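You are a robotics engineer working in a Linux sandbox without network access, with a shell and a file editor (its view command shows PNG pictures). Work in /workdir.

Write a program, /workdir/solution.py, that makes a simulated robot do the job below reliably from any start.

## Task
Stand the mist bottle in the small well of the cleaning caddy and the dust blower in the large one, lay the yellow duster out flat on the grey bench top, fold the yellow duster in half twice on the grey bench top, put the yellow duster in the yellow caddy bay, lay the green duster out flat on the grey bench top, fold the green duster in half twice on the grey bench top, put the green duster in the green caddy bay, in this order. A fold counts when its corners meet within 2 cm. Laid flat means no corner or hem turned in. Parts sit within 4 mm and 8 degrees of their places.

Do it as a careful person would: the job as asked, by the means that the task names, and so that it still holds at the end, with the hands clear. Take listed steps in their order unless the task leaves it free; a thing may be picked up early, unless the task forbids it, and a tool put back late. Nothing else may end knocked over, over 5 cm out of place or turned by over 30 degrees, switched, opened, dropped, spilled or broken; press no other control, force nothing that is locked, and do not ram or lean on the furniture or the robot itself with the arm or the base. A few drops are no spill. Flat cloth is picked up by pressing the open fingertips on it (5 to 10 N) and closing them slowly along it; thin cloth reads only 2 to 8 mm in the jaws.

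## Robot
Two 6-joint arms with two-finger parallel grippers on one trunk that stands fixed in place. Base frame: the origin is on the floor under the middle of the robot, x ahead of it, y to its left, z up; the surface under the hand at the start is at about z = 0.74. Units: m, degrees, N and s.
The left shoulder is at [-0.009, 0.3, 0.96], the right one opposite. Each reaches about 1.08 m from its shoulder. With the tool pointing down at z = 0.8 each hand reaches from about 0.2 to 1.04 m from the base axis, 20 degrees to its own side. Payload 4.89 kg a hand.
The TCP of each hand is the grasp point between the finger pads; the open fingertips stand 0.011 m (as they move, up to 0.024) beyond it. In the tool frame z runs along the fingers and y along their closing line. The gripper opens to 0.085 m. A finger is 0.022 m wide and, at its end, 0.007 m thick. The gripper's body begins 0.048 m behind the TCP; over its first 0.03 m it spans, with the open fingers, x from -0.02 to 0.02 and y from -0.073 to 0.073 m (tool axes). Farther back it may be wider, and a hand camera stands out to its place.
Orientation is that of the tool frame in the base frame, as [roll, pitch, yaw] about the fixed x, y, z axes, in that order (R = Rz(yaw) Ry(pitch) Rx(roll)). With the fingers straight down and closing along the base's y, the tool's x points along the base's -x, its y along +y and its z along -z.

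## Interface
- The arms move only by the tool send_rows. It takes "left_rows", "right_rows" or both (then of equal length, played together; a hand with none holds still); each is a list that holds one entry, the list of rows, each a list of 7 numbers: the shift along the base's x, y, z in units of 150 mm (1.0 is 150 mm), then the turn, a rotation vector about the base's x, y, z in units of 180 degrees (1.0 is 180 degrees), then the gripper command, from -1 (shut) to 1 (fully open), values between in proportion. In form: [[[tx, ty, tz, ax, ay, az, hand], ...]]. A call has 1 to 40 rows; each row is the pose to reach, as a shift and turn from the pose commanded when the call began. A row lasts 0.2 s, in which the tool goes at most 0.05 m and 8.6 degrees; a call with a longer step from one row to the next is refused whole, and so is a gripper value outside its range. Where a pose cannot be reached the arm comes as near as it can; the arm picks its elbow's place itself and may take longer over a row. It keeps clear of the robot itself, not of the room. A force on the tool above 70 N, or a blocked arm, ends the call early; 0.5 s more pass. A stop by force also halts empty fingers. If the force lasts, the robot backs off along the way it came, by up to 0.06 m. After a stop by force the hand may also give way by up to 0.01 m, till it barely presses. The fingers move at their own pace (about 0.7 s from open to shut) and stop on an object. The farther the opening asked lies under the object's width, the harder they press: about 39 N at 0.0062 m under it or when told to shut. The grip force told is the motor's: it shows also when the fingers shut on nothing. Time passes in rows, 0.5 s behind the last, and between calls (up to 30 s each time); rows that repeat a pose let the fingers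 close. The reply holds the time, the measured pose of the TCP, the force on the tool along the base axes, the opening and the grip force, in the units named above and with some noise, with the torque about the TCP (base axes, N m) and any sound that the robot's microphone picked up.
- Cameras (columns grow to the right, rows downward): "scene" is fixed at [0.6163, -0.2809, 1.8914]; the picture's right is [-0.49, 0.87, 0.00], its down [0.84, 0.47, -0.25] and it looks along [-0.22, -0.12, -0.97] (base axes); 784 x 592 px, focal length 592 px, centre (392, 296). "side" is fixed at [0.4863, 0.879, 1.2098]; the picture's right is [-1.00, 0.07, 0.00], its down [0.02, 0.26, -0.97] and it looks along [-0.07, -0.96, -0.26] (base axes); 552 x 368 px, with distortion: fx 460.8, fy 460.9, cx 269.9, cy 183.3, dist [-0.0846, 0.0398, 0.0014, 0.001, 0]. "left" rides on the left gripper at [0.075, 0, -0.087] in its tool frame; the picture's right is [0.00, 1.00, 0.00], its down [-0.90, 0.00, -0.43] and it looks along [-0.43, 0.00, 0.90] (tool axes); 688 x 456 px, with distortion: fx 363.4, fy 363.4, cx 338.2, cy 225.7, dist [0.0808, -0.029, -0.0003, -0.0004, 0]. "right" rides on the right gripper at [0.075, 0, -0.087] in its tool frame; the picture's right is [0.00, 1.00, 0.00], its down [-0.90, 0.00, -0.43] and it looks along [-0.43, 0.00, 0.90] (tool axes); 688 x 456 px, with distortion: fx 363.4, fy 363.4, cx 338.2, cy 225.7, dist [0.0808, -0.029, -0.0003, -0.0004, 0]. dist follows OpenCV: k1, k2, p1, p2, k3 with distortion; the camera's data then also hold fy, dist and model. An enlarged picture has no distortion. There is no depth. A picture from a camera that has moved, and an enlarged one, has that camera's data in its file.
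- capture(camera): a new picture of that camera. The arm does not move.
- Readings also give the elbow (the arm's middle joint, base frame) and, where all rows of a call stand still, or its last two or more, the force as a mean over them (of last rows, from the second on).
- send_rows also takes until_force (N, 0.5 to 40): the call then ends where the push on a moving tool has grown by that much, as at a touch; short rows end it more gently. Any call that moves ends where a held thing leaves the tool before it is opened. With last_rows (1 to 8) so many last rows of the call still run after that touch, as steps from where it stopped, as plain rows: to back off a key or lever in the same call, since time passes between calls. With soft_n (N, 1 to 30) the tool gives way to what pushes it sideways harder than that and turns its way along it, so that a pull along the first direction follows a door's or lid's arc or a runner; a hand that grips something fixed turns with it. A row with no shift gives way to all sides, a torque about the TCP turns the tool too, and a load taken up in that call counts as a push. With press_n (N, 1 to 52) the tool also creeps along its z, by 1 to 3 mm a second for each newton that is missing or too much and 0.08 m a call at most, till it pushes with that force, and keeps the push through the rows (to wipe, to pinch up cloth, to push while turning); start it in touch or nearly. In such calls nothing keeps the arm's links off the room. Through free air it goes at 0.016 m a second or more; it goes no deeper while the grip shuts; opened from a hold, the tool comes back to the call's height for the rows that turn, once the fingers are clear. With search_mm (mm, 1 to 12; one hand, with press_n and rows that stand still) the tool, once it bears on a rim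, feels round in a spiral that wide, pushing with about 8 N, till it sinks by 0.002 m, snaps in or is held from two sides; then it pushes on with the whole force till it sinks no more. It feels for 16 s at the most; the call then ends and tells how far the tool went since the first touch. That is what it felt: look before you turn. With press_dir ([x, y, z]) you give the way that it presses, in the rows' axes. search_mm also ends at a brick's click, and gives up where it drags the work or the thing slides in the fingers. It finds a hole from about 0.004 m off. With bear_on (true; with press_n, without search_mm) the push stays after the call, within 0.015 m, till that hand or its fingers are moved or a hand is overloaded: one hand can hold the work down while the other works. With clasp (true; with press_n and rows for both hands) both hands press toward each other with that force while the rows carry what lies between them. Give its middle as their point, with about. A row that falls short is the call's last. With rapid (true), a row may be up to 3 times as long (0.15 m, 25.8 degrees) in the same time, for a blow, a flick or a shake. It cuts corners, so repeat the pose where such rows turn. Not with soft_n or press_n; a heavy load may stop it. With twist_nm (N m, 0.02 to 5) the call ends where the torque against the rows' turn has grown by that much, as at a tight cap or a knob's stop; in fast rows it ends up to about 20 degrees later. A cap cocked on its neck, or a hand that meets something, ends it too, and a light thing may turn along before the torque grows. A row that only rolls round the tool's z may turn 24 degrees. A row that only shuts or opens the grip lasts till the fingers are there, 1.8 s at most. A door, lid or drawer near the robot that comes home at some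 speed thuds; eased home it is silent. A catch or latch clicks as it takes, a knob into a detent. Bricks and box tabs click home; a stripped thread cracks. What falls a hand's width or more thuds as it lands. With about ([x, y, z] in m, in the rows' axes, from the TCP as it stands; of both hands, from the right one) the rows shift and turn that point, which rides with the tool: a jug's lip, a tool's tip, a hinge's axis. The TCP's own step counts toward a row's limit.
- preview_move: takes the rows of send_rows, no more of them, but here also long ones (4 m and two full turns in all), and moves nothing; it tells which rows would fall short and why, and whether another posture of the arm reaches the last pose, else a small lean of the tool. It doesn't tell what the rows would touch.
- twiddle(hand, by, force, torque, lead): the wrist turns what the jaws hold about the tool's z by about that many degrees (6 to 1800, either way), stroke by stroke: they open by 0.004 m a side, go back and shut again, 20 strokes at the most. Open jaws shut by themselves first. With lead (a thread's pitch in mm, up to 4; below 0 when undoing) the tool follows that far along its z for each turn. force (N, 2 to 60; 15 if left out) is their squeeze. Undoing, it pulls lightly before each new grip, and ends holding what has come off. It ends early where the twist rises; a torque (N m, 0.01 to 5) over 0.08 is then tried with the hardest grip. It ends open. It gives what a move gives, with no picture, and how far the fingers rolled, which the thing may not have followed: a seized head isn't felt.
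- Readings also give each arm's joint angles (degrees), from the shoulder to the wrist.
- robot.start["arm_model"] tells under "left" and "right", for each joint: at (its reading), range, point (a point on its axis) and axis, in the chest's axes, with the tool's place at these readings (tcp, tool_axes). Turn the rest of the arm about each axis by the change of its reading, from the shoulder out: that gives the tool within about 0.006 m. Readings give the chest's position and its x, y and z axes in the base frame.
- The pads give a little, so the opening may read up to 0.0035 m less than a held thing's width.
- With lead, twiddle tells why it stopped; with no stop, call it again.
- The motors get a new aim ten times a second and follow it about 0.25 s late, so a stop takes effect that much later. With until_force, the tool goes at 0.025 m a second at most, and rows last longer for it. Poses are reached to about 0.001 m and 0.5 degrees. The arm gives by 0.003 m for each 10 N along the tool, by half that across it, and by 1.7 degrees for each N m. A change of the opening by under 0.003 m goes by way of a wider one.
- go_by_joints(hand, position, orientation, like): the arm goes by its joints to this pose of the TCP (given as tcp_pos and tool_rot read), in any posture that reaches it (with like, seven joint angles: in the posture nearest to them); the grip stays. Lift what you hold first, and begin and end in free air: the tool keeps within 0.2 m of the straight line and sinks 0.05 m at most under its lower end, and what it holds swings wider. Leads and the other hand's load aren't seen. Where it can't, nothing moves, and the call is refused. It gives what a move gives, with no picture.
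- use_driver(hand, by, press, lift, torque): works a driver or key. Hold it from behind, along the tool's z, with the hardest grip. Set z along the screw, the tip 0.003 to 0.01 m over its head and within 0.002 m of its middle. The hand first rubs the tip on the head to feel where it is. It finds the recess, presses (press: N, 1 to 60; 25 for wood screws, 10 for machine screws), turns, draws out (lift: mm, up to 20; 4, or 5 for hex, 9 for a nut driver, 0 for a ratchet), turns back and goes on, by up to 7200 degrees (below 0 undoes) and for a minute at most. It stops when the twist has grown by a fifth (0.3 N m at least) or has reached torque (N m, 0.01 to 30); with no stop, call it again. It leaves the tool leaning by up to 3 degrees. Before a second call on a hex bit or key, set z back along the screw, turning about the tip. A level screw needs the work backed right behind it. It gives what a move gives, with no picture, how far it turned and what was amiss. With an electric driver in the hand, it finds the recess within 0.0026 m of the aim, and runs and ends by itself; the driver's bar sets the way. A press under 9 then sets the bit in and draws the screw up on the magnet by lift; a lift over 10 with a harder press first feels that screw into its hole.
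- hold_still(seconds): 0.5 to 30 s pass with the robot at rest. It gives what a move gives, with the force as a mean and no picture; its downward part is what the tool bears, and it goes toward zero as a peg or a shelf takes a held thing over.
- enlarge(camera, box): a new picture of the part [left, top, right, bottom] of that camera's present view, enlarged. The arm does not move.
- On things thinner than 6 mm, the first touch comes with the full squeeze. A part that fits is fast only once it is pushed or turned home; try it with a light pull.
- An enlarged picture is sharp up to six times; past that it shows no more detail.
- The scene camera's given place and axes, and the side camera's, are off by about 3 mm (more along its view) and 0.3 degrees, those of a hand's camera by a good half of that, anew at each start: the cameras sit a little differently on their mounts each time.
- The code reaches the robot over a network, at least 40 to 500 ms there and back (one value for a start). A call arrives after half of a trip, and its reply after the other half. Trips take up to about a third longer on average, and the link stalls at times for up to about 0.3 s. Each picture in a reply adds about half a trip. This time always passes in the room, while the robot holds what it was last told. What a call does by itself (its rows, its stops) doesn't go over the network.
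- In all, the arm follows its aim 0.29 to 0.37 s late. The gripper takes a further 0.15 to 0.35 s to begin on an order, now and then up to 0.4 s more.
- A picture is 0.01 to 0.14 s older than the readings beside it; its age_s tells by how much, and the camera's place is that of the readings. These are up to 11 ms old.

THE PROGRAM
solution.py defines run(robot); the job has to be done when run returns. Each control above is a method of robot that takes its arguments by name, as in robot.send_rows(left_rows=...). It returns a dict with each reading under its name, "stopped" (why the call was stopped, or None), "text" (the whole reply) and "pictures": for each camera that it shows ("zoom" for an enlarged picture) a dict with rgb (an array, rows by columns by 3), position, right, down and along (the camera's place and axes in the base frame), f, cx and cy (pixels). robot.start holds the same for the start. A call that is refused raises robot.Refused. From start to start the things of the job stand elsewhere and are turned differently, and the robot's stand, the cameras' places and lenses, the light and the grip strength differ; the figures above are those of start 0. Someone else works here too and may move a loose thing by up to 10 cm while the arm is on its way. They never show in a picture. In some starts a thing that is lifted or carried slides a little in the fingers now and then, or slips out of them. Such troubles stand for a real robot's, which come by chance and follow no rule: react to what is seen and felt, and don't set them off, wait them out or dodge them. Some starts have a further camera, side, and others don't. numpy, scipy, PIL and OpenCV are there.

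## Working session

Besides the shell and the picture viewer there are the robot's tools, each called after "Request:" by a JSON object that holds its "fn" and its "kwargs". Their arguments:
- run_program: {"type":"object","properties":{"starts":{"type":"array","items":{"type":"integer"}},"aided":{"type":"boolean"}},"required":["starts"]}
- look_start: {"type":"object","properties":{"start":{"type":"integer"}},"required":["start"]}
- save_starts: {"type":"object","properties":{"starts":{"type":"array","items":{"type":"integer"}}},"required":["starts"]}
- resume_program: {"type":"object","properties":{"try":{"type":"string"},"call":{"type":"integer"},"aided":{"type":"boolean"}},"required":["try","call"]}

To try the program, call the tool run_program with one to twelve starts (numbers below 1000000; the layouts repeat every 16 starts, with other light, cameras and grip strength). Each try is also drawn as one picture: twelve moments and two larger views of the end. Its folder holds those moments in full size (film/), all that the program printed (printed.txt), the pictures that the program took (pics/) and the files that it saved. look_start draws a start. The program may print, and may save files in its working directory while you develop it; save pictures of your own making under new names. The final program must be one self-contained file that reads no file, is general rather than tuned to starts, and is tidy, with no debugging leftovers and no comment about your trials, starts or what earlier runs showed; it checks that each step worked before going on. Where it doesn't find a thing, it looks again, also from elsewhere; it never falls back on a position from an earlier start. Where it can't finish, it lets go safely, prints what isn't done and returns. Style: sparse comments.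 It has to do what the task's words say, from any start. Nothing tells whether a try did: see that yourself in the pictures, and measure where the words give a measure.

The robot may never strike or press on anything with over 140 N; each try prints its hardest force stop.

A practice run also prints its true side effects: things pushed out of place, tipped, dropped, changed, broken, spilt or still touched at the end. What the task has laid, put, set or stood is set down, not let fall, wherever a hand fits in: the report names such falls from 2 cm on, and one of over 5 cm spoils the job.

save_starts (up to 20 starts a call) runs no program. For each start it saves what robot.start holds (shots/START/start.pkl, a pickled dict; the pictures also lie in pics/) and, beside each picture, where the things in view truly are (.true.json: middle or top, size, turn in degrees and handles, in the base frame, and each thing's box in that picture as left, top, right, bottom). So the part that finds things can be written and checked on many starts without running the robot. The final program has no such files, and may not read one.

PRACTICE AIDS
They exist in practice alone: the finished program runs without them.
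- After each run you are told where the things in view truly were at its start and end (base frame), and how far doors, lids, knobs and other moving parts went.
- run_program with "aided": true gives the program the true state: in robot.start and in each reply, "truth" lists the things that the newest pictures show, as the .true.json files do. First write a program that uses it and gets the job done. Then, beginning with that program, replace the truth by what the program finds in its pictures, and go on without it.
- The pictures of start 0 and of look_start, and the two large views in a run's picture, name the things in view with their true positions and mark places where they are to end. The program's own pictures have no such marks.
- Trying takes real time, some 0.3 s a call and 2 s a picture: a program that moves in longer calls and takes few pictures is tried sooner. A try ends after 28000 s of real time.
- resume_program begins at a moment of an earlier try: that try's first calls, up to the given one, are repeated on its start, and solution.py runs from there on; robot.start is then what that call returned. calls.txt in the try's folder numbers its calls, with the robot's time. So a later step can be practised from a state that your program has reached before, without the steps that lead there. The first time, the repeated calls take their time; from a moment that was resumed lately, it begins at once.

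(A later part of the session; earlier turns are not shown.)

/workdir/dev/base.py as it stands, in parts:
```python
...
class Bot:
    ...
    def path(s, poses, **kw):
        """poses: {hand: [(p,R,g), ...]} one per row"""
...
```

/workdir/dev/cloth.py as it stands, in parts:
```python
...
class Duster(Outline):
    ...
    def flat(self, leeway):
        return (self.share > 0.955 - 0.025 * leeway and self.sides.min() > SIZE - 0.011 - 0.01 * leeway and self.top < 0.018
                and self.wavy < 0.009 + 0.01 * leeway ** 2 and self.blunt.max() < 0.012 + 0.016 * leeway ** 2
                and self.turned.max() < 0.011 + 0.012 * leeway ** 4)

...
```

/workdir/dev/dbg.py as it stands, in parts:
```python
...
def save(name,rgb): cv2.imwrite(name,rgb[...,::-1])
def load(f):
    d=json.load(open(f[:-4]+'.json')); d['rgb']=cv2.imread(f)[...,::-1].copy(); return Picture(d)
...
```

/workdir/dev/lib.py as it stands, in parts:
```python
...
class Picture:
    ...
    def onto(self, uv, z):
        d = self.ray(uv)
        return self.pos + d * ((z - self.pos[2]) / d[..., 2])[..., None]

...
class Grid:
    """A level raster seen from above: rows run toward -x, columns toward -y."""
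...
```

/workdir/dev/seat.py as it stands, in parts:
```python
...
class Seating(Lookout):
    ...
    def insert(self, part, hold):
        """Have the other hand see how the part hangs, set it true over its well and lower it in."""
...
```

```bash
cd /workdir; cat dev/sight.py dev/hands.py
```

```text
from dbg import *  #D
RIM = TOP + 0.026
FLOOR = TOP + 0.004
BAYS = {'yellow': vec(0.0965, -0.037, 0), 'green': vec(-0.0965, -0.037, 0)}
BAY = (0.194, 0.196)
TUB, TUB_TOP = (0.4, 0.2), TOP + 0.05
BASKET, BASKET_TOP = (0.44, 0.28), TOP + 0.07
TONES = ('none', 'white', 'black', *HUES)
# What a painted tone (row) earns on a pixel's tone (column); a black pixel may be a finger in front of it.
MARKS = np.array([[0] * 7, [0, 0, 0] + [-0.7] * 4, [0, -1, 1] + [-0.5] * 4,
                  *([0, -0.5, 0] + [1 if i == j else -0.5 for j in range(4)] for i in range(4))])

Pose = namedtuple('Pose', 'p R')


def lathe(*rings):
    return np.array([way(a) * r + UP * h for h, r in rings for a in range(0, 360, 24)])


def cuboid(slab, low):
    x, y, long, wide, c, s, top, _ = slab
    return np.array([(x + c * a - s * b, y + s * a + c * b, z - TOP) for a in (-long, long) for b in (-wide, wide) for z in (low, top)])


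def border(middle, size, rounding=0.0):
    """Points along a rectangle, without its corners."""
    half = np.array(size) / 2
    return np.array([middle + way(90 * k) * half[k % 2] + way(90 * k + 90) * t
                     for k in range(4) for t in np.arange(rounding - half[1 - k % 2], half[1 - k % 2] - rounding, 0.004)])


def climb(score, steps):
    """The change, of about the size of these steps, that scores best."""
    x = np.zeros(len(steps))
    for size in (1, -0.3):
        simplex = x + size * np.vstack([np.zeros(len(x)), np.eye(len(x))])
        x = minimize(lambda x: -score(x * steps), x, method='Nelder-Mead',
                     options=dict(initial_simplex=simplex, xatol=0.02, fatol=np.inf, maxfev=50 * len(x))).x
    return x * steps


class Sighting:
    """A picture of a thing's surroundings, each pixel sorted by its tone."""

    def __init__(self, picture, middle, half, n):
        view = self.view = picture.toward(middle, half, n)
        bright = view.rgb.max(2)
        dark = bright < np.clip(0.68 * cv2.morphologyEx(bright, cv2.MORPH_CLOSE, np.ones((19, 19))), 58, 100)
        self.tones = np.select([bright == 0, *(coloured(view.rgb, colour) for colour in HUES), dark],
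                               [TONES.index(tone) for tone in ('none', *HUES, 'black')], TONES.index('white')).astype(np.uint8)

    def marks(self, shape, pose):
        """The marks for the pixels that the shape would cover, by its tone there and theirs."""
        view, canvas = self.view, np.zeros_like(self.tones)
        eye = (view.pos - pose.p) @ pose.R
        q = (shape.points - eye) @ (view.axes @ pose.R).T
        uv = ((q[:, :2] / q[:, 2:] * view.f + view.centre) * 16).astype(np.int32)
        for k in np.argsort(-((shape.middles - eye) ** 2).sum(1)):
            cv2.fillConvexPoly(canvas, cv2.convexHull(uv[shape.ends[k]:shape.ends[k + 1]]), shape.tones[k], shift=4)
        self.canvas = canvas  #D
        return MARKS * cv2.calcHist([canvas, self.tones], [0, 1], None, [len(TONES)] * 2, [0, len(TONES)] * 2)


class Shape:
    """A rigid thing made of painted convex parts."""

    def __init__(self, parts, middle, half, n):
        self.middle, self.half, self.n = middle, half, n
        self.tones = [TONES.index(tone) for tone, _ in parts]
        self.points = np.vstack([points for _, points in parts])
        self.middles = np.array([points.mean(0) for _, points in parts])
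        self.ends = np.cumsum([0] + [len(points) for _, points in parts])

    def sightings(self, pictures, pose):
        return [Sighting(picture, pose.p + pose.R @ self.middle, self.half, self.n) for picture in pictures]

    def score(self, sightings, pose):
        return sum(s.marks(self, pose).sum() for s in sightings)

    def quality(self, sightings, pose):
        """Near 1 where the pictures show the thing in this pose."""
        marks = sum(s.marks(self, pose) for s in sightings)
        return float(marks.sum() / (np.abs(marks).sum() + 0.003 * self.n ** 2))

    def fit(self, pictures, pose, steps):
        """The quality and the best pose nearby; steps give the freedom in x, y, z and in turns about the thing's own axes."""
        sightings, free = self.sightings(pictures, pose), np.flatnonzero(steps)

        def moved(change):
            x = np.zeros(6)
            x[free] = change
            R = pose.R @ cv2.Rodrigues(x[3:])[0]
            return Pose(pose.p + x[:3] + (pose.R - R) @ self.middle, R)

        best = moved(climb(lambda x: self.score(sightings, moved(x)), np.array(steps)[free]))
        self.last = sightings  #D
        return self.quality(sightings, best), best


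Grip = namedtuple('Grip', 'height width angle depth cost')


class Part(Shape):
    """A round thing that belongs in a well of the caddy."""

    def __init__(self, name, colour, sections, well, grips):
        painted = next(lathe(*rings) for tone, *rings in sections if tone == colour)
        super().__init__([(tone, lathe(*rings)) for tone, *rings in sections], UP * painted[:, 2].mean(), 0.1, 220)
        self.name, self.colour, self.well, self.grips = name, colour, well, grips
        self.rings = sorted({ring for _, *rings in sections for ring in rings})
        self.radius = max(r for _, r in self.rings)
        self.balls = np.array([(0, 0, max(h, r), r) for h, r in self.rings])

    def blocks(self, pose):
        axis = pose.R[:, 2]
        return [block(pose.p + axis * h, (0, 0), 0, pose.p[2] + axis[2] * h + r * norm(axis[:2]), r) for h, r in self.rings]

    def refit(self, pictures, pose):
        return self.fit(pictures, pose, (0.005, 0.005, 0.005, 0.12, 0.12, 0))

    def flipped(self, pose):
        R = pose.R @ np.diag([1.0, -1.0, -1.0])
        return Pose(pose.p + (pose.R - R) @ self.middle, R)

    def guesses(self, pictures):
        """A standing and a lying pose for each patch of its colour, each with its score."""
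        for picture in pictures:
            _, _, stats, middles = cv2.connectedComponentsWithStats(coloured(picture.rgb, self.colour).astype(np.uint8))
            for area, uv in zip(stats[1:, 4], middles[1:]):
                p, q = picture.onto(uv, FLOOR + self.middle[2]), picture.onto(uv, TOP + 0.023)
                if 0.0001 < area * (norm(p - picture.pos) / picture.f[0]) ** 2 < 0.006 and 0.2 < p[0] < 1.05 and abs(p[1]) < 0.95:
                    sightings = self.sightings(pictures, Pose(p - self.middle, np.eye(3)))
                    standing = [Pose(p - self.middle + unit((p - picture.pos) * XY) * s, np.eye(3)) for s in (0, 0.008, 0.016, 0.024)]
                    lying = [Pose(q - R @ self.middle, R) for R in (turn(way(a), 90) for a in range(0, 180, 30))]
                    for poses in (standing, lying):
                        yield max(((self.score(sightings, pose), pose) for pose in poses), key=lambda x: x[0])

    def search(self, pictures, near=None):
        """(quality, pose) for where it may be, best first; with near, only round that pose."""
        poses, guesses = [near] if near else [], sorted(self.guesses(pictures), key=lambda x: -x[0])
        for score, pose in guesses:
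            alike = [other for other in poses if (other.R[2, 2] > 0.5) == (pose.R[2, 2] > 0.5)]
            if (len(alike) < 2 and score > 0.4 * guesses[0][0] and not (near and norm(pose.p - near.p) > 0.2)
                    and all(norm(pose.p - other.p) > 0.02 for other in alike)):
                poses.append(pose)
        found = [self.refit(pictures, pose) for pose in poses + [self.flipped(pose) for pose in poses if pose.R[2, 2] < 0.5]]
        found = [(quality, pose) for quality, pose in found if quality > 0.25 and -0.01 < self.lowest(pose) - TOP < 0.022]
        return sorted(found, key=lambda x: -x[0] * sum(s.marks(self, x[1]).sum() / s.view.f[0] ** 2 for s in self.sightings(pictures, x[1])))

    def lowest(self, pose):
        return min(pose.p[2] + pose.R[2, 2] * h - r * norm(pose.R[:2, 2]) for h, r in self.rings)


BOTTLE = Part('mist bottle', 'blue',
              [('white', (0, 0.0185), (0.02, 0.0185)), ('blue', (0.02, 0.0185), (0.043, 0.0185), (0.067, 0.0185)),
               ('white', (0.067, 0.0185), (0.079, 0.0185), (0.088, 0.01)), ('blue', (0.088, 0.01), (0.1015, 0.01)),
               ('white', (0.1015, 0.007), (0.113, 0.007))], vec(-0.15, 0.101, 0),
              [Grip(0.066, 0.037, 0, 0.015, 0), *(Grip(0.058, 0.037, angle, 0.01, angle / 400) for angle in (45, 58, 72)),
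               Grip(0.102, 0.02, 62, 0.013, 0.8), Grip(0.102, 0.02, 75, 0.016, 0.8)])
BLOWER = Part('dust blower', 'red',
              [('red', (0, 0.018), (0.005, 0.022), (0.015, 0.0245), (0.03, 0.0255), (0.048, 0.0237), (0.063, 0.0185), (0.075, 0.008)),
               ('black', (0.075, 0.0053), (0.096, 0.0034), (0.118, 0.0015))], vec(-0.06, 0.101, 0),
              [Grip(0.044, 0.05, angle, 0.012, angle / 500) for angle in (42, 50, 57, 67, 77)] + [Grip(0.09, 0.009, 75, 0.014, 2)])
PLATE = block((0.0965, 0.098), (0.194, 0.074), 0, TOP + 0.012)
CADDY = Shape([(colour, cuboid(wall, FLOOR)) for colour, middle in BAYS.items() for wall in frame(middle, BAY, 0, RIM, 0.004)]
              + [('none', cuboid(PLATE, TOP))], vec(-0.03, 0, 0.02), 0.28, 480)


def lit(rgb):
    return cv2.cvtColor(rgb, cv2.COLOR_RGB2HSV)[..., 2] > 45


def ridges(rgb, sign=1, width=3):
    """How much each pixel stands out as a thin bright line, or (sign < 0) a dark one."""
    grey = sign * blur(shade(rgb), 0.8)
    clear = cv2.erode(lit(rgb).astype(np.uint8), disc(5))
    return np.minimum(cv2.morphologyEx(grey, cv2.MORPH_TOPHAT, disc(width)) / 0.08, 1) * clear


def streaks(rgb, colour):
    mask = coloured(rgb, colour).astype(np.float32)
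    return blur(mask, 1) - blur(mask, 8)


BENCH = Grid((0.12, -1.05), (1.16, 0.75), 0.002)


def locate(layers, yaws):
    """The mean response and the level pose at which each layer's points fall best on its map of the bench."""
    soft, best = [(blur(response, 2.5), points) for response, points in layers], None
    for yaw in yaws:
        total = 0
        for response, points in soft:
            kernel = np.zeros((91, 91), np.float32)
            kernel[tuple(np.round(45 - (points @ turn(UP, yaw).T)[:, :2] / BENCH.res / 3).astype(int).T)] = 1
            total = total + cv2.filter2D(response[::3, ::3], -1, kernel / kernel.sum(), borderType=cv2.BORDER_CONSTANT)
        _, value, _, cell = cv2.minMaxLoc(total)
        if not best or value > best[0]:
            best = value, vec(*BENCH.place(3 * np.array(cell)), yaw)

    def score(maps, x, y, yaw):
        return np.mean([ndimage.map_coordinates(response, BENCH.cell(points @ turn(UP, yaw).T + (x, y, 0)).T[::-1], order=1).mean()
                        for response, points in maps])

    found = best[1]
    for maps in (soft, layers):
        found = found + climb(lambda change: score(maps, *(found + change)), vec(0.002, 0.002, 1))
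    return score(layers, *found), Pose(at(found, TOP), turn(UP, found[2]))


def overhead(pictures, z, response):
    """The pictures' mean response at each place of the bench, at height z."""
    shown = [picture.flat(BENCH, z) for picture in pictures]
    return sum(map(response, shown)).astype(np.float32) / np.maximum(1, sum(lit(rgb).astype(np.float32) for rgb in shown))


def find_caddy(pictures):
    layers = [(overhead(pictures, RIM - 0.004, functools.partial(streaks, colour=colour)), border(middle, np.subtract(BAY, 0.004)))
              for colour, middle in BAYS.items()]
    return CADDY.fit(pictures, locate(layers, range(-40, 41, 4))[1], (0.003, 0.003, 0, 0, 0, 0.015))


def find_tub(pictures):
    blue = overhead(pictures, TUB_TOP, lambda rgb: coloured(rgb, 'blue') - 0.5 * lit(rgb))
    edge = [border(vec(0, 0, 0), np.add(TUB, more), 0.03) for more in (-0.012, 0.012, -0.003)]
    return locate([(2 * blue, edge[0]), (-2 * blue, edge[1]), (overhead(pictures, TUB_TOP, ridges), edge[2])], range(-90, 90, 3))


def find_basket(pictures):
    return locate([(overhead(pictures, BASKET_TOP, ridges), border(vec(0, 0, 0), np.subtract(BASKET, 0.004), 0.025))], range(-90, 90, 3))


def find_heap(pictures, colour, basket):
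    """The middle of the largest patch of a duster's colour outside the basket, or None."""
    mask = overhead(pictures, TOP + 0.015, functools.partial(coloured, colour=colour)) > 0.4
    points = BENCH.points(TOP)
    if basket is not None:
        mask &= np.linalg.norm(points - basket, axis=2) > BASKET[0] / 2
    mask = largest(cv2.morphologyEx(mask.astype(np.uint8), cv2.MORPH_OPEN, disc(0.018 / BENCH.res)))
    return points[mask].mean(0).astype(float) if mask.sum() * BENCH.res ** 2 > 0.003 else None


def find_walls(pictures):
    """The response, and how far ahead and to the right the dark lines at the walls' feet run."""
    dark, points = overhead(pictures, TOP, functools.partial(ridges, sign=-1, width=5)), BENCH.points(TOP)
    x, y = points[:, 0, 0], points[0, :, 1]
    ahead = np.percentile(dark[:, np.abs(y + 0.2) < 0.45], 35, axis=1) * (x > 0.85)
    wall = x[ahead >= 0.6 * ahead.max()].min()
    beside = np.percentile(dark[(x > 0.4) & (x < wall)], 65, axis=0) * (y < -0.6)
    log('walls', ahead.max(), beside.max())  #D
    return ahead.max(), float(wall), float(y[beside.argmax()]) if beside.max() > 0.25 else -2.0
from sight import *  #D
PARTS = (BOTTLE, BLOWER)
EYE, GAZE = vec(0.075, 0, -0.087), unit(vec(-0.43, 0, 0.9))


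class Mishap(Exception):
    pass


def easy(hand, p, R):
    """Whether the arm takes this pose with room to spare, well ahead of the trunk."""
    joints, span, roll = wrist(hand, p, R)
    return 0.25 < span < 0.8 and -150 < roll < 160 and joints[:, 0].min() > 0.17


class Hands:
    """Moves that keep clear of the room and of the other arm."""

    def __init__(self, arms):
        self.a, self.mid = arms, 0.0
        self.room = Room(behind=[block((-0.72, 0), (1, 4), 0, 3)])

    def rest(self, hand):
        return [(vec(0.56, self.mid + 0.44 * SIDE[hand], 1.0), down(), 1.0)]

    def clearance(self, ways, start=None, load=None, without=()):
        """The least room that is left on these ways; load gives the balls that a hand carries."""
        def gaps(row):
            balls = [np.vstack([body(h, p, R, (g + 1) * 0.0425), placed((load or {}).get(h, np.zeros((0, 4))), p, R)])
                     for h, (p, R, g) in zip(SIDE, row)]
            return np.r_[gap(*balls) - 0.008, [0.82 - stretch(h, p, R)[0] for h, (p, R, _) in zip(SIDE, row)],
                         self.room.gaps(np.vstack(balls), without)]

        now = {h: self.a.pose(h) for h in SIDE}
        poses = self.a.rows({h: ways.get(h, []) for h in SIDE}, 0.25, start or now)
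        tight = 0 if start else np.minimum(0, gaps(now.values()) - 0.003)
        self.why = lambda: min(((g.min(), int(g.argmin()), row[0][0], row[1][0]) for row in zip(*poses.values()) for g in [gaps(row) - tight]), key=lambda x: x[0])  #D
        return min(((gaps(row) - tight).min() for row in zip(*poses.values())), default=1.0)

    def route(self, goals, start=None):
        """The clearance and the waypoints of a way to each hand's goals: up first, then round the other arm."""
        best = None
        for aside, height in ((0, 0.84), (0.1, 0.86), (0, 0.95), (0.2, 0.95)):
            ways = {}
            for h, points in goals.items():
                (here, R, _), (q, S, g) = start[h] if start else self.a.pose(h), points[0]
                p, step = at(here, max(here[2], height)), vec(0, aside * SIDE[h], 0)
                q = at(q, max(q[2], height)) + step
                roll, half = stretch(h, q, S)[1] - stretch(h, p, R)[1], (p + step + q) / 2
                ways[h] = [(p, reaching(h, p, R, 0.812)) if p[2] > here[2] + 0.005 else (),
                           (p + step, reaching(h, p + step, R, 0.812)) if aside and p[2] < 0.99 else (),
                           (half, reaching(h, half, R @ turn(UP, -SIDE[h] * roll / 2), 0.812), g) if abs(roll) > 140 else (),
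                           (q, reaching(h, q, S, 0.812), g), *(points if norm(q - points[0][0]) > 0.001 else [(), *points[1:]])]
            clear = self.clearance(ways, start)
            if not best or clear > best[0] + 0.002:
                best = clear, ways
            if clear > 0:
                break
        return best

    def travel(self, goals, **options):
        clear, ways = self.route(goals)
        if clear < 0: self.clearance(ways); log('TIGHT', self.why())  #D
        stopped = self.a.move(ways, **options)
        short = max(norm(self.a.pos(h) - points[-1][0]) for h, points in goals.items())
        if stopped or short > 0.012:
            raise Mishap(stopped or 'out of reach')


class Lookout(Hands):
    """Finds the things on the bench and keeps the model of the room up to date."""

    def __init__(self, arms):
        super().__init__(arms)
        self.caddy = self.near = self.wall = None
        self.guesses, self.heaps, self.stocktakes = {part: [] for part in PARTS}, {}, 0
        self.chance = np.random.default_rng(0)

    def overview(self):
        """Four pictures of the bench from high up, each time from somewhat elsewhere."""
        shift, pictures = (0, 0.07, -0.07)[self.stocktakes % 3], []
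        self.stocktakes += 1
        for ys in ((0.33, -0.3), (0.03, -0.58)):
            self.travel({h: [(vec(0.345 + abs(shift) / 3, y + shift, 1.2), down(), 1.0)] for h, y in zip(SIDE, ys)}, hold=2)
            pictures += [self.a.see(h).balanced() for h in SIDE]
        return pictures

    def take_stock(self):
        pictures = self.overview()
        self.place_caddy(*find_caddy(pictures))
        if not self.wall:
            self.place_walls(*find_walls(pictures))
        self.place_tub(pictures)
        response, basket = find_basket(pictures)
        if response > 0.35:
            yaw = heading(basket.R[:, 0])
            self.room['basket'] = [block(basket.p, np.add(BASKET, 0.02), yaw, BASKET_TOP + 0.005),
                                   block(basket.p, np.subtract(BASKET, 0.06), yaw, BASKET_TOP + 0.035)]
            self.room['beyond'] = [block((self.wall + 0.16, basket.p[1] + 0.64), (1, 1), 0, 3)]
            self.mid = min(0.0, basket.p[1] - 0.329)
        for part in PARTS:
            self.place_part(part, [pose for _, pose in part.search(pictures)[:2]])
        self.heaps = {colour: find_heap(pictures, colour, basket.p if response > 0.35 else None) for colour in BAYS}
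        log('stock', 'wall', self.wall, 'basket', response, basket.p, 'mid', self.mid, self.heaps, {p.name: [(g.p, g.R[:, 2]) for g in v] for p, v in self.guesses.items()})  #D

    def place_caddy(self, quality, pose):
        log('caddy', quality, pose.p, heading(pose.R[:, 0]))  #D
        if quality < 0.4:
            raise Mishap('the caddy is out of sight')
        self.caddy, yaw = pose, heading(pose.R[:, 0])
        self.near = max((pose.p + pose.R @ vec(BAY[0], y, 0))[0] for y in (-0.135, 0.135)) + 0.001
        self.room['caddy'] = [wall for colour in BAYS for wall in frame(self.bay(colour), BAY, yaw, RIM, 0.004)]
        self.room['caddy'] += [block(pose.p + pose.R @ at(PLATE, 0), 2 * np.array(PLATE[2:4]), yaw, PLATE[6])]
        self.room['caddy'] += [block(self.well(part), (0, 0), 0, RIM, part.radius + 0.005) for part in PARTS]

    def place_walls(self, response, ahead, right):
        if response < 0.3:
            raise Mishap('the wall is out of sight')
        self.wall = ahead
        self.room['walls'] = [block((ahead + 0.5, 0), (1, 4), 0, 3), block((0, right - 0.5), (4, 1), 0, 3)]

    def place_tub(self, pictures):
        response, tub = find_tub(pictures)
        log('tub', response, tub.p, heading(tub.R[:, 0]))  #D
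        if response > 0.3:
            self.room['tub'] = frame(tub.p, np.add(TUB, 0.004), heading(tub.R[:, 0]), TUB_TOP, 0.019)

    def place_part(self, part, poses):
        self.guesses[part] = poses
        self.room[part.name] = part.blocks(poses[0]) if poses else []

    def bay(self, colour):
        return at(self.caddy.p + self.caddy.R @ BAYS[colour], FLOOR)

    def well(self, part):
        return at(self.caddy.p + self.caddy.R @ part.well, FLOOR)

    def check_caddy(self, pictures):
        """Find the caddy anew, and shift each picture's camera so that they all agree on its place."""
        found = CADDY.fit(pictures, self.caddy, (0.003, 0.003, 0, 0, 0, 0.015))
        self.place_caddy(*(found if found[0] > 0.5 else max(found, find_caddy(pictures), key=lambda x: x[0])))
        for picture in pictures if len(pictures) > 1 else ():
            _, seen = CADDY.fit([picture], self.caddy, (0.002, 0.002, 0.002, 0, 0, 0.008))
            R = self.caddy.R @ seen.R.T
            log('  register', _, (seen.p - self.caddy.p) * 1000, heading(R[:, 0]))  #D
            picture.pos, picture.axes = self.caddy.p + R @ (picture.pos - seen.p), picture.axes @ R.T

    def views(self, hand, target, other):
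        """(cost, two poses) from which a hand sees a point from two sides, past the balls of the other arm."""
        found = []
        for yaw, pitch in itertools.product(range(-180, 180, 15), (32, 48)):
            R = down(yaw, pitch - 25.5)
            eye = target - R @ GAZE * 0.3
            p = eye - R @ EYE
            if easy(hand, p, R):
                balls = body(hand, p, R, 0.085)
                line = np.c_[np.linspace(eye, target - R @ GAZE * 0.06, 13), np.full(13, 0.01)]
                if self.room.gap(balls) > 0.02 and gap(balls, other) > 0.035:
                    hidden = gap(line, other) < 0 or self.room.gap(line) < 0
                    found.append((hidden + (48 - pitch) / 60 + 0.2 * self.chance.random(), yaw, stretch(hand, p, R)[1], (p, R, 1.0)))
        pairs = [(a[0] + b[0] + abs(abs(wrap(a[1] - b[1])) - 80) / 50 + degrees(a[3][1] @ self.a.rot(hand).T) / 300, a[3], b[3])
                 for a, b in itertools.permutations(found, 2) if abs(a[2] - b[2]) < 140 and abs(wrap(a[1] - b[1])) > 40]
        return sorted(pairs, key=lambda pair: pair[0])

    def inspect(self, target, holder=None):
        """Two close pictures of a point; a hand that holds something stays where it is."""
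        options = []
        for hand in SIDE.keys() - {holder}:
            p, R, _ = self.a.pose(holder) if holder else self.rest(OTHER[hand])[0]
            options += [(*pair, hand) for pair in self.views(hand, target, body(OTHER[hand], p, R, 0.05))[:16]]
        for _, first, second, hand in sorted(options, key=lambda option: option[0]):
            goals = {h: [first] if h == hand else self.rest(h) for h in SIDE if h != holder}
            there = {h: goals[h][0] if h in goals else self.a.pose(h) for h in SIDE}
            if self.route({hand: [second]}, there)[0] > 0 and self.route(goals)[0] > 0:
                self.travel(goals, hold=2)
                pictures = [self.a.see(hand).balanced()]
                self.travel({hand: [second]}, hold=2)
                log('inspect', hand, _, first[0], second[0])  #D
                return pictures + [self.a.see(hand).balanced()]
        raise Mishap('no view within reach')
```

```bash
cd /workdir; cat dev/seat.py; cat /tmp/mF.py /tmp/t12.py /tmp/t13.py dev/story.py dev/pick.py
```

```text
from hands import *  #D
HOVER = RIM + 0.018 - FLOOR
BACK = 0.07
MARGINS = (0.016, 0.008, 0.005)

Hold = namedtuple('Hold', 'cost hand grip opening p R')


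def settled(part, pose, leeway):
    """The pose set upright or level if it nearly is; unless it is upright, rolled so that its x points upward."""
    axis, middle = pose.R[:, 2], pose.p + pose.R @ part.middle
    if degrees(righting(axis)) < leeway:
        return Pose(middle - part.middle, np.eye(3))
    axis = unit(axis * XY) if abs(axis[2]) < 0.06 else axis
    y = unit(cross(axis, UP))
    pose = Pose(middle - axis * part.middle[2], np.c_[cross(y, axis), y, axis])
    return Pose(pose.p + UP * max(0, TOP - part.lowest(pose)), pose.R)


class Seating(Lookout):
    """Stands the bottle and the blower in their wells."""

    def find(self, part):
        """Its pose from close by: where it was last seen, or else wherever it shows from above."""
        for afresh in (False, True, True):
            if afresh:
                self.take_stock()
            for guess in self.guesses[part]:
                pictures = self.inspect(guess.p + guess.R @ part.middle)
                if norm(guess.p - self.well(part)) < 0.03:
                    self.check_caddy(pictures)
                found = part.search(pictures, guess)
                log('found', part.name, [(q, p.p, p.R[:, 2]) for q, p in found[:2]], true_pose(part)); found and shot(part, pictures, found[0][1])  #D
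                if found and found[0][0] > 0.5:
                    self.place_part(part, [settled(part, found[0][1], 6)])
                    return self.guesses[part][0]
        raise Mishap(f'the {part.name} is out of sight')

    def seated(self, part, pose):
        off = pose.p - self.well(part)
        log('off', off * 1000)  #D
        return norm(off * XY) < 0.007 and off[2] < 0.008 and pose.R[2, 2] > 0.995

    def holds(self, part, pose, hand, grip, flip, margins, slack=0.0):
        """The ways for a hand to come at a part in this pose with one kind of grip, going this far into the room's margins."""
        axis, floor, found = pose.R[:, 2], part.lowest(pose), []
        for azimuth in range(0, 360, 15 if axis[2] > 0.5 else 10):
            y = cross(axis, pose.R @ way(azimuth))
            z = turn(y, grip.angle) @ -axis
            p, R = pose.p + axis * grip.height - z * grip.depth, np.c_[cross(flip * y, z), flip * y, z]
            if z[2] > -0.2 or not (easy(hand, p, R) and easy(hand, p - z * BACK, R)):
                continue
            options = []
            for margin in margins:
                opening = min(0.085, grip.width + 2 * margin)
                balls = np.vstack([body(hand, p, R, opening), gripper(p, R, grip.width), gripper(p - z * BACK / 2, R, opening),
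                                   body(hand, p - z * BACK, R, opening)])
                fingertip = balls[:, 3] < 0.013
                gaps = self.room.gaps(balls, [part.name]) + slack
                if (gaps > np.where(fingertip, -0.008, 0.002)).all() and (balls[:, 2] - balls[:, 3] > np.where(fingertip, floor - 0.005, TOP + 0.01)).all():
                    cost = (grip.cost + abs(y[2]) + max(0, -R[2, 0]) + abs(stretch(hand, p, R)[1]) / 400
                            + 30 * np.maximum(0, 0.012 - gaps).sum() + 40 * (margins[0] - margin))
                    options.append(Hold(cost, hand, grip, opening, p, R))
                    if gaps.min() > 0.012:
                        break
            found += sorted(options, key=lambda hold: hold.cost)[:1]
        return found

    def slack(self, part, pose):
        """How far the part itself lies within the room's margins."""
        return np.clip(-1.3 * self.room.gaps(placed(part.balls, *pose), [part.name]).min(), 0, 0.018)

    def approach(self, hold):
        back = hold.p - hold.R[:, 2] * BACK
        high = at(back, max(back[2], TOP + 0.17))
        return {hold.hand: [(high, reaching(hold.hand, high, hold.R, 0.812), jaw(hold.opening)), (back, hold.R)],
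                OTHER[hold.hand]: self.rest(OTHER[hold.hand])}

    def carrying(self, part, pose, start, end):
        """The lowest clear way from a hold to over the well, or None."""
        hand, axis = start.hand, pose.R[:, 2]
        load = placed(placed(part.balls, pose.p - start.p, pose.R), 0, start.R.T)
        aside = cross(cross(axis, -start.R[:, 2]), axis) * (1 - axis[2]) * 0.04
        for level in (RIM + 0.03, TOP + 0.135):
            z = end.p[2] - FLOOR + level
            path = [(at(start.p + aside, z), start.R, SHUT), (at(end.p, z), end.R), (end.p + UP * HOVER,)]
            if self.clearance({hand: path[1:]}, {hand: path[0], OTHER[hand]: self.rest(OTHER[hand])[0]}, {hand: load}, [part.name]) > 0.004:
                return path
        return None

    def plan(self, part, pose):
        """A hold on the part and the way to take it upright to over its well, or None."""
        home, options = Pose(self.well(part), np.eye(3)), []
        for hand, grip, flip in itertools.product(SIDE, part.grips, (1, -1)):
            starts = self.holds(part, pose, hand, grip, flip, MARGINS, self.slack(part, pose)) if grip.angle or flip > 0 else []
            for end in self.holds(part, home, hand, grip, flip, (0.006,)) if starts else []:
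                roll = stretch(hand, end.p, end.R)[1]
                options += [(start.cost + end.cost + degrees(end.R @ start.R.T) / 150 + 0.15 * self.chance.random(), start, end)
                            for start in starts if abs(stretch(hand, start.p, start.R)[1] - roll) < 150]
        log('slack', self.slack(part, pose), len(options), [(o[0], o[1].hand, o[1].grip[::2]) for o in sorted(options, key=lambda option: option[0])[:3]])  #D
        unfit = set()
        for _, start, end in sorted(options, key=lambda option: option[0])[:400]:
            if {id(start), id(end)} & unfit:
                continue
            views = self.views(OTHER[end.hand], home.p + UP * (HOVER + 0.03), body(end.hand, end.p + UP * HOVER, end.R, 0.05))
            if not views or views[0][0] > 1.8:
                unfit.add(id(end))
            elif self.route(self.approach(start))[0] <= 0:
                unfit.add(id(start))
            elif path := self.carrying(part, pose, start, end):
                log('plan', len(options), _, start.hand, start.grip, start.opening, start.R[:, 2], start.R[:, 0], '->', end.R[:, 2], end.R[:, 0], 'z', path[0][0][2], 'views', views[0][0], len(unfit))  #D
                return start, path
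        return None

    def shift(self, part, pose):
        """A hold on the part, and the way to take it as it is to over the open bench."""
        grips = [*part.grips, part.grips[0]._replace(height=part.middle[2], angle=90, depth=0.008, cost=0)]
        holds = [hold for hand, grip, flip in itertools.product(SIDE, grips, (1, -1))
                 for hold in self.holds(part, pose, hand, grip, flip, MARGINS, self.slack(part, pose))]
        place = vec(self.near + 0.1, self.mid + self.chance.uniform(-0.12, 0.02), 0)
        for hold in sorted(holds, key=lambda hold: hold.cost + 0.3 * self.chance.random())[:30]:
            p = hold.p + place - (pose.p + pose.R @ part.middle) * XY + UP * (TOP + HOVER - part.lowest(pose))
            path = [(hold.p + UP * 0.08, hold.R, SHUT), (at(p, hold.p[2] + 0.08),), (p,)]
            load = {hold.hand: placed(placed(part.balls, pose.p - hold.p, pose.R), 0, hold.R.T)}
            start = {hold.hand: path[0], OTHER[hold.hand]: self.rest(OTHER[hold.hand])[0]}
            if self.route(self.approach(hold))[0] > 0 and self.clearance({hold.hand: path[1:]}, start, load, [part.name]) > 0.004:
                log('shift', hold.hand, hold.grip, hold.R[:, 2], p)  #D
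                return hold, path
        raise Mishap(f'no hold on the {part.name} within reach')

    def gripping(self, hold, stopped=None):
        if stopped or abs(self.a.width(hold.hand) - hold.grip.width) > 0.008:
            raise Mishap(stopped or 'it is not in the fingers')

    def pick(self, part, pose, hold):
        a, hand = self.a, hold.hand
        self.travel(self.approach(hold), hold=2)
        quality, seen = part.fit([a.see(hand).balanced()], pose, (0.004, 0.004, 0, 0, 0, 0))
        log('own view', quality, (seen.p - pose.p) * 1000, true_pose(part)); shot(part, [s.view for s in part.last], seen)  #D
        if quality < 0.4 or norm(seen.p - pose.p) > 0.008:
            raise Mishap(f'the {part.name} has moved')
        p = hold.p + (seen.p - pose.p) / 2
        a.move({hand: [(p,)]}, speed=0.025, until_force=5)
        log('at', state(a, hand))  #D
        if norm(a.pos(hand) - p) > 0.009:
            self.release(hand, hold.opening)
            raise Mishap('the fingers met something')
        self.gripping(hold, a.move({hand: [(None, None, SHUT)]}))
        log('shut', state(a, hand))  #D

    def lower(self, hand, depth):
        """Let a held thing down till it touches; tell how far short of this depth that was."""
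        start = self.a.pos(hand)
        self.a.move({hand: [(start - UP * (depth + 0.005),)]}, speed=0.012, until_force=3)
        log('lowered', depth, start[2] - self.a.pos(hand)[2], state(self.a, hand))  #D
        return depth - start[2] + self.a.pos(hand)[2]

    def release(self, hand, opening):
        a = self.a
        a.move({hand: [(None, None, jaw(opening))]})
        a.move({hand: [(a.pos(hand) - a.rot(hand)[:, 2] * BACK,)]}, speed=0.08)

    def insert(self, part, hold):
        """Have the other hand see how the part hangs, set it true over its well and lower it in."""
        a, hand = self.a, hold.hand
        for _ in range(5):
            guess = Pose(self.well(part) + UP * HOVER, np.eye(3))
            try:
                pictures = self.inspect(guess.p + UP * 0.03, hand)
            except Mishap as e:  #D
                log('MISHAP view', e)  #D
            #F except Mishap:
                continue
            self.gripping(hold)
            self.check_caddy(pictures)
            quality, pose = part.refit(pictures, guess)
            if quality < 0.6:
                quality, pose = part.refit(pictures, pose)
            log('in hand', quality, (pose.p - self.well(part) - UP * HOVER) * 1000, degrees(righting(pose.R[:, 2])), true_pose(part), 'well', self.well(part)); shot(part, pictures, pose)  #D
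            if quality < 0.45:
                continue
            pose = settled(part, pose, 1.5)
            R, foot = righting(pose.R[:, 2]), self.well(part) + UP * HOVER
            p = foot + R @ (a.pos(hand) - pose.p)
            if degrees(R) > 50 or self.room.gap(gripper(p, R @ a.rot(hand))) < 0:
                break
            self.gripping(hold, a.move({hand: [(p, R @ a.rot(hand))]}, speed=0.05, hold=2))
            if degrees(R) < 8 and norm(foot - pose.p) < 0.015:
                if self.lower(hand, HOVER) > 0.008:
                    a.play({hand: [a.pose(hand)] * 3}, press_n=6, search_mm=4, press_dir=[0, 0, -1])
                    log('searched', p - a.pos(hand), state(a, hand))  #D
                if p[2] - a.pos(hand)[2] > HOVER - 0.008:
                    self.release(hand, hold.grip.width + 0.012)
                    return self.place_part(part, [Pose(self.well(part), np.eye(3))])
                self.gripping(hold, a.move({hand: [(p,)]}, speed=0.05))
        raise Mishap(f'the {part.name} does not go into its well')

    def put_down(self, part, hold):
        """Open the hand, having set down on the nearest free place what it may still hold."""
        a, hand = self.a, hold.hand
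        if a.grip[hand] != SHUT:
            return
        if a.width(hand) > 0.003:
            self.room[part.name] = []
            here, R = a.pos(hand), a.rot(hand)
            low = max(0, here[2] - TOP - hold.grip.height - hold.grip.depth - 0.025)
            for p in (here + way(angle) * far for far in (0, 0.04, 0.08, 0.12, 0.16, 0.2) for angle in range(0, 360, 30)):
                balls = np.vstack([body(hand, p - UP * (low + 0.02), R, 0.07), [*at(p + R[:, 2] * hold.grip.depth, TOP), 0.04]])
                if low < 0.005 or p[0] > 0.33 and easy(hand, p, R) and self.room.gap(balls) > 0:
                    a.move({OTHER[hand]: self.route({OTHER[hand]: self.rest(OTHER[hand])})[1][OTHER[hand]]})
                    a.move({hand: [(p,)]}, speed=0.1)
                    break
            self.lower(hand, a.pos(hand)[2] - TOP - 0.02)
        self.release(hand, hold.grip.width + 0.016)
        self.place_part(part, [])

    def seat(self, part, tries=8):
        """Tell whether the part could be stood in its well."""
        for left in range(tries, -1, -1):
            hold = None
            try:
                pose = self.find(part)
                if self.seated(part, pose):
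                    return True
                if left:
                    direct = self.plan(part, pose)
                    hold, path = direct or self.shift(part, pose)
                    self.pick(part, pose, hold)
                    self.room[part.name] = []
                    self.gripping(hold, self.a.move({hold.hand: path[:1]}, speed=0.08))
                    self.gripping(hold, self.a.move({hold.hand: path[1:]}, speed=0.12, hold=1))
                    if direct:
                        self.insert(part, hold)
                    else:
                        self.lower(hold.hand, HOVER + 0.01)
                        self.release(hold.hand, hold.grip.width + 0.016)
                        self.place_part(part, [Pose(pose.p + path[-1][0] - hold.p - UP * HOVER, pose.R)])
            except Mishap as e:  #D
                log('MISHAP', e, state(self.a, 'left'), state(self.a, 'right'))  #D
            #F except Mishap:
                if hold:
                    self.put_down(part, hold)
        return False
import sys,glob,cv2,numpy as np
run,pat,cols,w=sys.argv[1],sys.argv[2],int(sys.argv[3]),int(sys.argv[4])
ims=[]
for f in sorted(glob.glob(f'/workdir/runs/{run}_start*/{pat}')):
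    im=cv2.imread(f); h=int(im.shape[0]*w/im.shape[1]); im=cv2.resize(im,(w,h),interpolation=cv2.INTER_AREA)
    cv2.putText(im,f.split('start')[1],(4,18),0,0.55,(0,0,255),2); ims.append(im)
H=max(i.shape[0] for i in ims)
ims=[np.pad(i,((0,H-i.shape[0]),(0,0),(0,0))) for i in ims]
while len(ims)%cols: ims.append(np.zeros_like(ims[0]))
cv2.imwrite('/tmp/m.png',np.vstack([np.hstack(ims[i:i+cols]) for i in range(0,len(ims),cols)]))
import sys,os,pickle; sys.path.insert(0,'/workdir/dev'); os.chdir('/tmp')
from cloth import *
def V(run,s,l):
    d=pickle.load(open(f'/workdir/runs/{run}_start{s}/L{int(l):02d}.pkl','rb'))
    return Duster(Relief(Picture(d[0]),Picture(d[1]),d[2],d[3],0.07,np.zeros(d[2].shape,bool)))
if __name__=='__main__':
  ims=[]
  for x in sys.argv[2:]:
    run,s,ls=x.split(':')
    for l in ls.split(','):
        v=V(run,s,l); strip=v.share>0.38; S,D=v.measured(SKEW if strip else way(180)); g=v.strip_gap() if strip else v.stack_gap()
        n=420 if strip else 270; im=cv2.getRectSubPix(np.ascontiguousarray(v.relief.rgb),(n,n),tuple(map(float,v.relief.grid.cell(v.middle+(v.middle-v.relief.eye)*XY*0.02)))); im=cv2.resize(im,(270,270))
        for i,t in enumerate([f'{s}:{l} g{g*1000:.0f} d{D.max()*1000:.0f} s{np.ptp(S[D>0.7*D.max()])*1000:.0f}',f'a{v.share:.3f} t{v.top*1000:.0f}']): cv2.putText(im,t,(3,14+248*i),0,0.5,(255,0,0),1)
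        cv2.line(im,(240,265),(240+int(0.02/0.0008*270/n),265),(255,0,0),2); ims.append(im)
  c=int(sys.argv[1]); ims+=[ims[0]*0]*(-len(ims)%c); save('/tmp/m.png',np.vstack([np.hstack(ims[i:i+c]) for i in range(0,len(ims),c)]))
import sys; sys.path.insert(0,'/tmp')
from t12 import *
ims=[]
for x in sys.argv[2:]:
    run,s,ls=x.split(':')
    for l in ls.split(','):
        d=pickle.load(open(f'/workdir/runs/{run}_start{s}/L{int(l):02d}.pkl','rb')); v=V(run,s,l)
        c=v.quad[np.argmax(v.quad@way(45))]
        g=Grid(c[:2]-vec(0.065,0.095),c[:2]+vec(0.015,0.015),0.000275)
        im=Picture(d[0]).flat(g,TOP+0.008).astype(np.float32); sh=blur(im,1.0); im=np.clip(sh+3*(sh-blur(im,6)),0,255).astype(np.uint8)
        cv2.putText(im,f'{s}:{l} g{v.stack_gap()*1000:.0f}',(3,14),0,0.5,(255,0,0),1); cv2.line(im,(300,280),(300+int(0.02/g.res),280),(255,0,0),2); ims.append(im[:290,:398])
c=int(sys.argv[1]); ims+=[ims[0]*0]*(-len(ims)%c); save('/tmp/m.png',np.vstack([np.hstack(ims[i:i+c]) for i in range(0,len(ims),c)]))
import sys,glob,re
run=sys.argv[1]
for d in sorted(glob.glob(f'/workdir/runs/{run}_start*'),key=lambda d:int(re.findall(r'\d+',d)[-1])):
    if len(sys.argv)>2 and d.split('start')[-1] not in sys.argv[2].split(','): continue
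    out=[]
    for l in open(d+'/log.txt'):
        w=l.split()
        if len(w)<2 or l[0]!='[': continue
        last=w[0]
        if w[1]=='look': 
            g=min(map(float,w[-2:])) if 'gaps' in w else 1
            if out and out[-1].startswith(('FOLD1','C')) and g<1: g=float(w[-2 if out[-1]=='FOLD1' else -1]); out.append(f"[{w[2][1:]}:{float(w[5]):.2f} g{g*1000:.0f}]")
            else: out.append(f"[{w[2][1:]}:{float(w[5]):.2f}]")
        elif w[1]=='taut': out.append(f"{float(w[2])*100:.0f}{'+' if w[8]=='True' else '-'}")
        elif w[1]=='kind' and w[2]!='A': out[-1]+=w[2]
        elif w[1]=='LIGHT': out.append('l')
        elif w[1]=='ENDSEEN': out.append('E'+w[2].replace('[','').replace(']','')[:0]+','.join(str(round(float(x))) for x in re.findall(r'-?[\d.]+',w[2]))+f'b{float(w[3]):.2f}')
        elif w[1]=='drawn': out.append('d')
        elif w[1] in('brush','bare','FLIP','STOW'): out.append(w[1])
        elif w[1]=='CURE': out.append(f'cure{w[2]}{float(w[4]):.0f}')
        elif w[1]=='TRY': out.append(f'v{w[2]}:{float(w[4])*1000:.1f}')
        elif w[1]=='CATCH': out.append(f'C{float(w[2])*1000:.1f}/{float(w[3])*1000:.1f}')
        elif w[1]=='INBAY': out.append(f'BAY{float(w[2])*1000:.0f}/{float(w[3])*1e4:.0f}')
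        elif w[1] in('END','REDO','searched','shift'): out.append(w[1]+(w[2] if w[1]=='END' else ''))
        elif w[1]=='plan': out.append('p')
        elif w[1]=='in': out.append('i')
        elif w[1]=='MISHAP': out.append('M('+' '.join(w[2:7])[:22]+')')
        elif w[1] in('tilt','TRIAL','AGAIN','TIGHT','CRASH','cannot','trail','FOLD','STEP'): out.append(w[1]+(w[2] if w[1] in('tilt','STEP','FOLD') else '')+('('+','.join(w[3:])+')' if w[1]=='FOLD' and len(w)>3 else ''))
    print(d.split('start')[-1],last,' '.join(out).replace('trail','T'))
import sys,cv2,numpy as np
# pick.py run cols width start:L ...   (picture over height map, cropped to the cloth)
run,cols,w=sys.argv[1],int(sys.argv[2]),int(sys.argv[3]); ims=[]; both='rgb' not in sys.argv
for x in sys.argv[4:]:
    if ':' not in x: continue
    s,ls=x.split(':')
    for l in ls.split(','):
        im=cv2.imread(f'/workdir/runs/{run}_start{s}/L{int(l):02d}.png'); W=im.shape[1]//2
        ys,xs=np.nonzero(im[:,W:].max(2)); m=(int((xs.min()+xs.max())/2),int((ys.min()+ys.max())/2)); n=int(max(np.ptp(xs),np.ptp(ys)))+40
        a,b=[cv2.resize(cv2.getRectSubPix(np.ascontiguousarray(x),(n,n),m),(w,w),interpolation=cv2.INTER_AREA) for x in (im[:,:W],im[:,W:])]
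        cv2.putText(a,f'{s}:{l}',(4,w-5),0,0.5,(255,255,255),1); ims.append(np.vstack([a,b]) if both else a)
ims+=[ims[0]*0]*(-len(ims)%cols)
cv2.imwrite('/tmp/m.png',np.vstack([np.hstack(ims[i:i+cols]) for i in range(0,len(ims),cols)]))
```

```bash
cd /workdir; sed -n 255,300p dev/cloth.py; python3 /tmp/mF.py 028 'G*.png' 4 400; ls runs/028_start*/G*.png
```

```text
        for other in sorted(range(-36, 37, 4), key=lambda x: abs(x - lean)):
            R = down(yaw, other)
            if stretch(hand, touching(q, R, 0, q[2]), R)[0] < 0.803:
                return touching(q, R, 0, q[2]), R, SHUT
        return self.held(hand, q, down(yaw))


class Laundry(Pinching):
    """The work on the dusters, done on the clear strip of bench between the caddy and the wall."""
    astray = True
    n = 0  #D

    def survey(self, colour, low, high, tallest=0.07):
        """The relief of a duster within a rectangle of the bench, told apart from the bay's walls."""
        a, y = self.a, (low[1] + high[1]) / 2
        hand = 'right' if y < 0.03 else 'left'
        for x in max(0.3, low[0] + 0.12) - np.arange(0, 0.15, 0.01):
            spots = [vec(x, y + s * 0.055 * SIDE[hand], 1.135) for s in (-1, 1)]
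            R = reaching(hand, spots[0], down())
            if x < 0.27 or a.expect(hand, (spots[1], R)).project(vec(low[0], y, TOP))[1] > -5:
                break
        grid = Grid(low, high, 0.0008)
        corners = [vec(x, y + s * (high[1] - y), TOP) for x in (low[0], high[0]) for s in (-0.9, 0.9)]
        self.travel({hand: [(spots[1], R, 1.0)], OTHER[hand]: self.rest(OTHER[hand])}, hold=2)
        first = a.zoom(hand, corners)
        a.move({hand: [(spots[0], R)]}, hold=2)
        second = a.zoom(hand, corners)
        relief = Relief(first, second, grid, colour, tallest, self.walls(colour, first.pos, grid))
        self.n += 1; self.name = f'L{self.n:02d}'; self.last = relief  #D
        pickle.dump((first.data, second.data, grid, colour, self.caddy), open(self.name + '.pkl', 'wb')); save(self.name + '.png', draw(relief))  #D
        if relief.mask.sum() * grid.res ** 2 < 0.003:
            self.astray = True
            raise Mishap('the duster is out of sight')
        v = Duster(relief)
        log('look', self.name, hand, 'area', v.share, 'sides', v.sides, 'top', v.top, 'wavy', v.wavy, 'blunt', v.blunt, 'keen', v.keen.round(), 'gaps', v.strip_gap(), v.stack_gap())  #D
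        return v

    def walls(self, colour, eye, grid):
        """Where the walls of a bay show in a raster of the bench."""
        mask = np.zeros(grid.shape, np.uint8)
        for wall in frame(self.bay(colour), BAY, heading(self.caddy.R[:, 0]), RIM, 0.004):
            points = cuboid(wall, FLOOR)
            cells = grid.cell(points + (points - eye) * points[:, 2:] / (eye[2] - TOP - points[:, 2:]))
            cv2.fillConvexPoly(mask, cv2.convexHull(cells.round().astype(np.int32)), 1)
        return cv2.dilate(mask, disc(2)) > 0

runs/028_start258/G15.png
runs/028_start259/G13.png
runs/028_start269/G14.png
runs/028_start272/G18.png
runs/028_start275/G14.png
runs/028_start276/G10.png
runs/028_start284/G14.png
runs/028_start308/G20.png
runs/028_start317/G14.png
```

View /tmp/m.png

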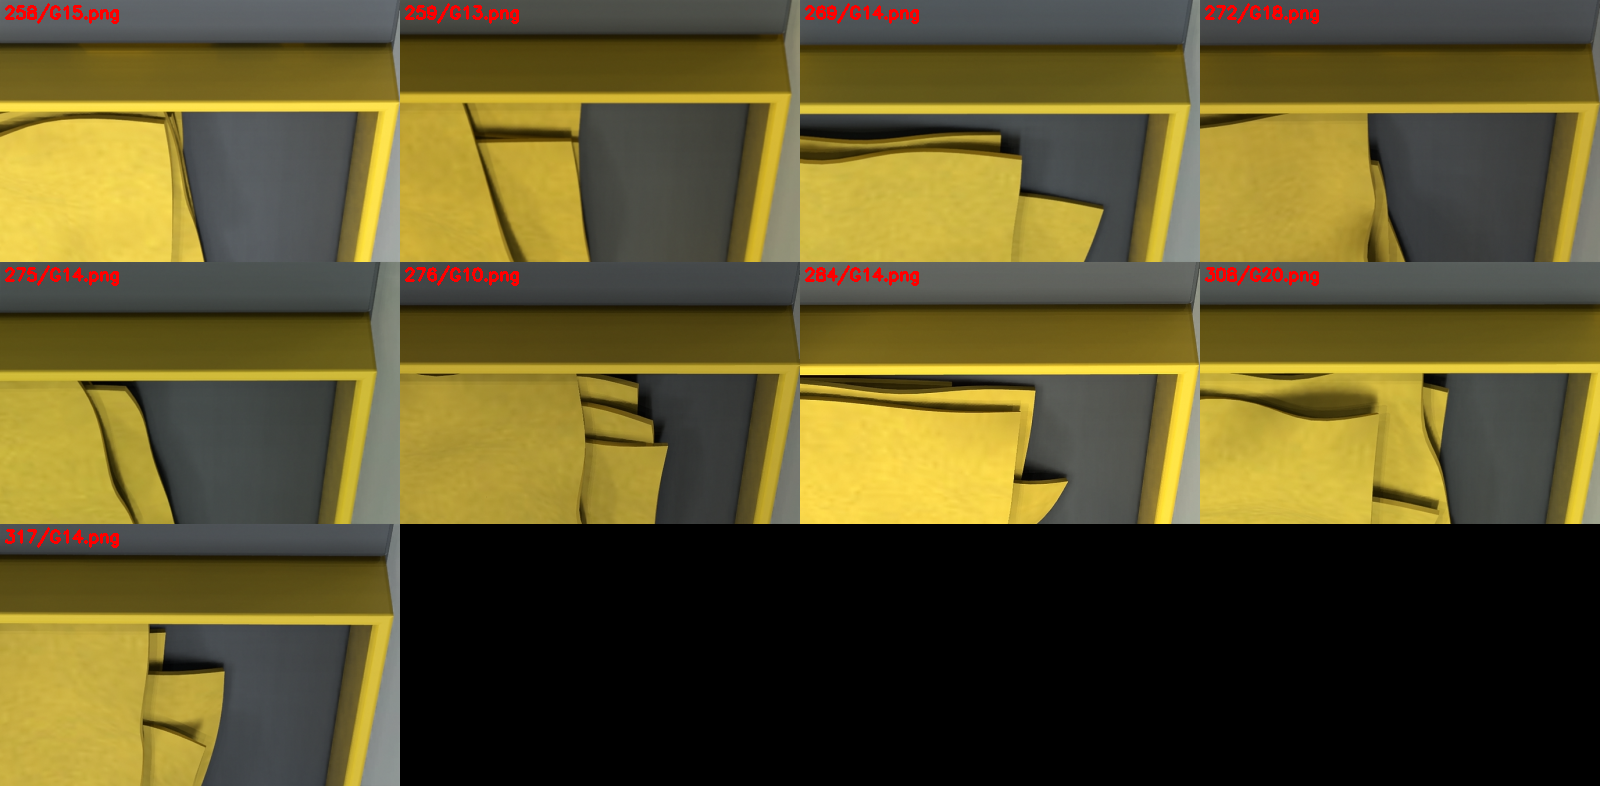

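```bash
cd /workdir; cat > /tmp/rect.py <<'E'
import sys,glob,os,pickle; sys.path.insert(0,'/workdir/dev'); os.chdir('/tmp')
from cloth import *
run,pat,cols=sys.argv[1],sys.argv[2],int(sys.argv[3]); ims=[]
for f in sorted(glob.glob(f'/workdir/runs/{run}_start*/{pat}.pkl'),key=lambda f:(f.split('/')[-2],f[-6:])):
    p=Picture(pickle.load(open(f,'rb'))); z=TOP+(0.012 if f[-7]=='G' else 0.008)
    c=p.onto(vec(p.rgb.shape[1]/2,p.rgb.shape[0]/2),z)
    g=Grid(c[:2]-vec(0.06,0.05),c[:2]+vec(0.03,0.04),0.0003)
    im=p.flat(g,z)[:300,:300].copy()
    cv2.putText(im,f.split('start')[1][:-4],(3,14),0,0.5,(255,0,0),1); cv2.line(im,(220,290),(220+int(0.02/g.res),290),(255,0,0),2); ims.append(im)
ims+=[ims[0]*0]*(-len(ims)%cols); save('/tmp/m.png',np.vstack([np.hstack(ims[i:i+cols]) for i in range(0,len(ims),cols)]))
E
python3 /tmp/rect.py 028 '[FG]*' 6
```

```text
(no output)
```

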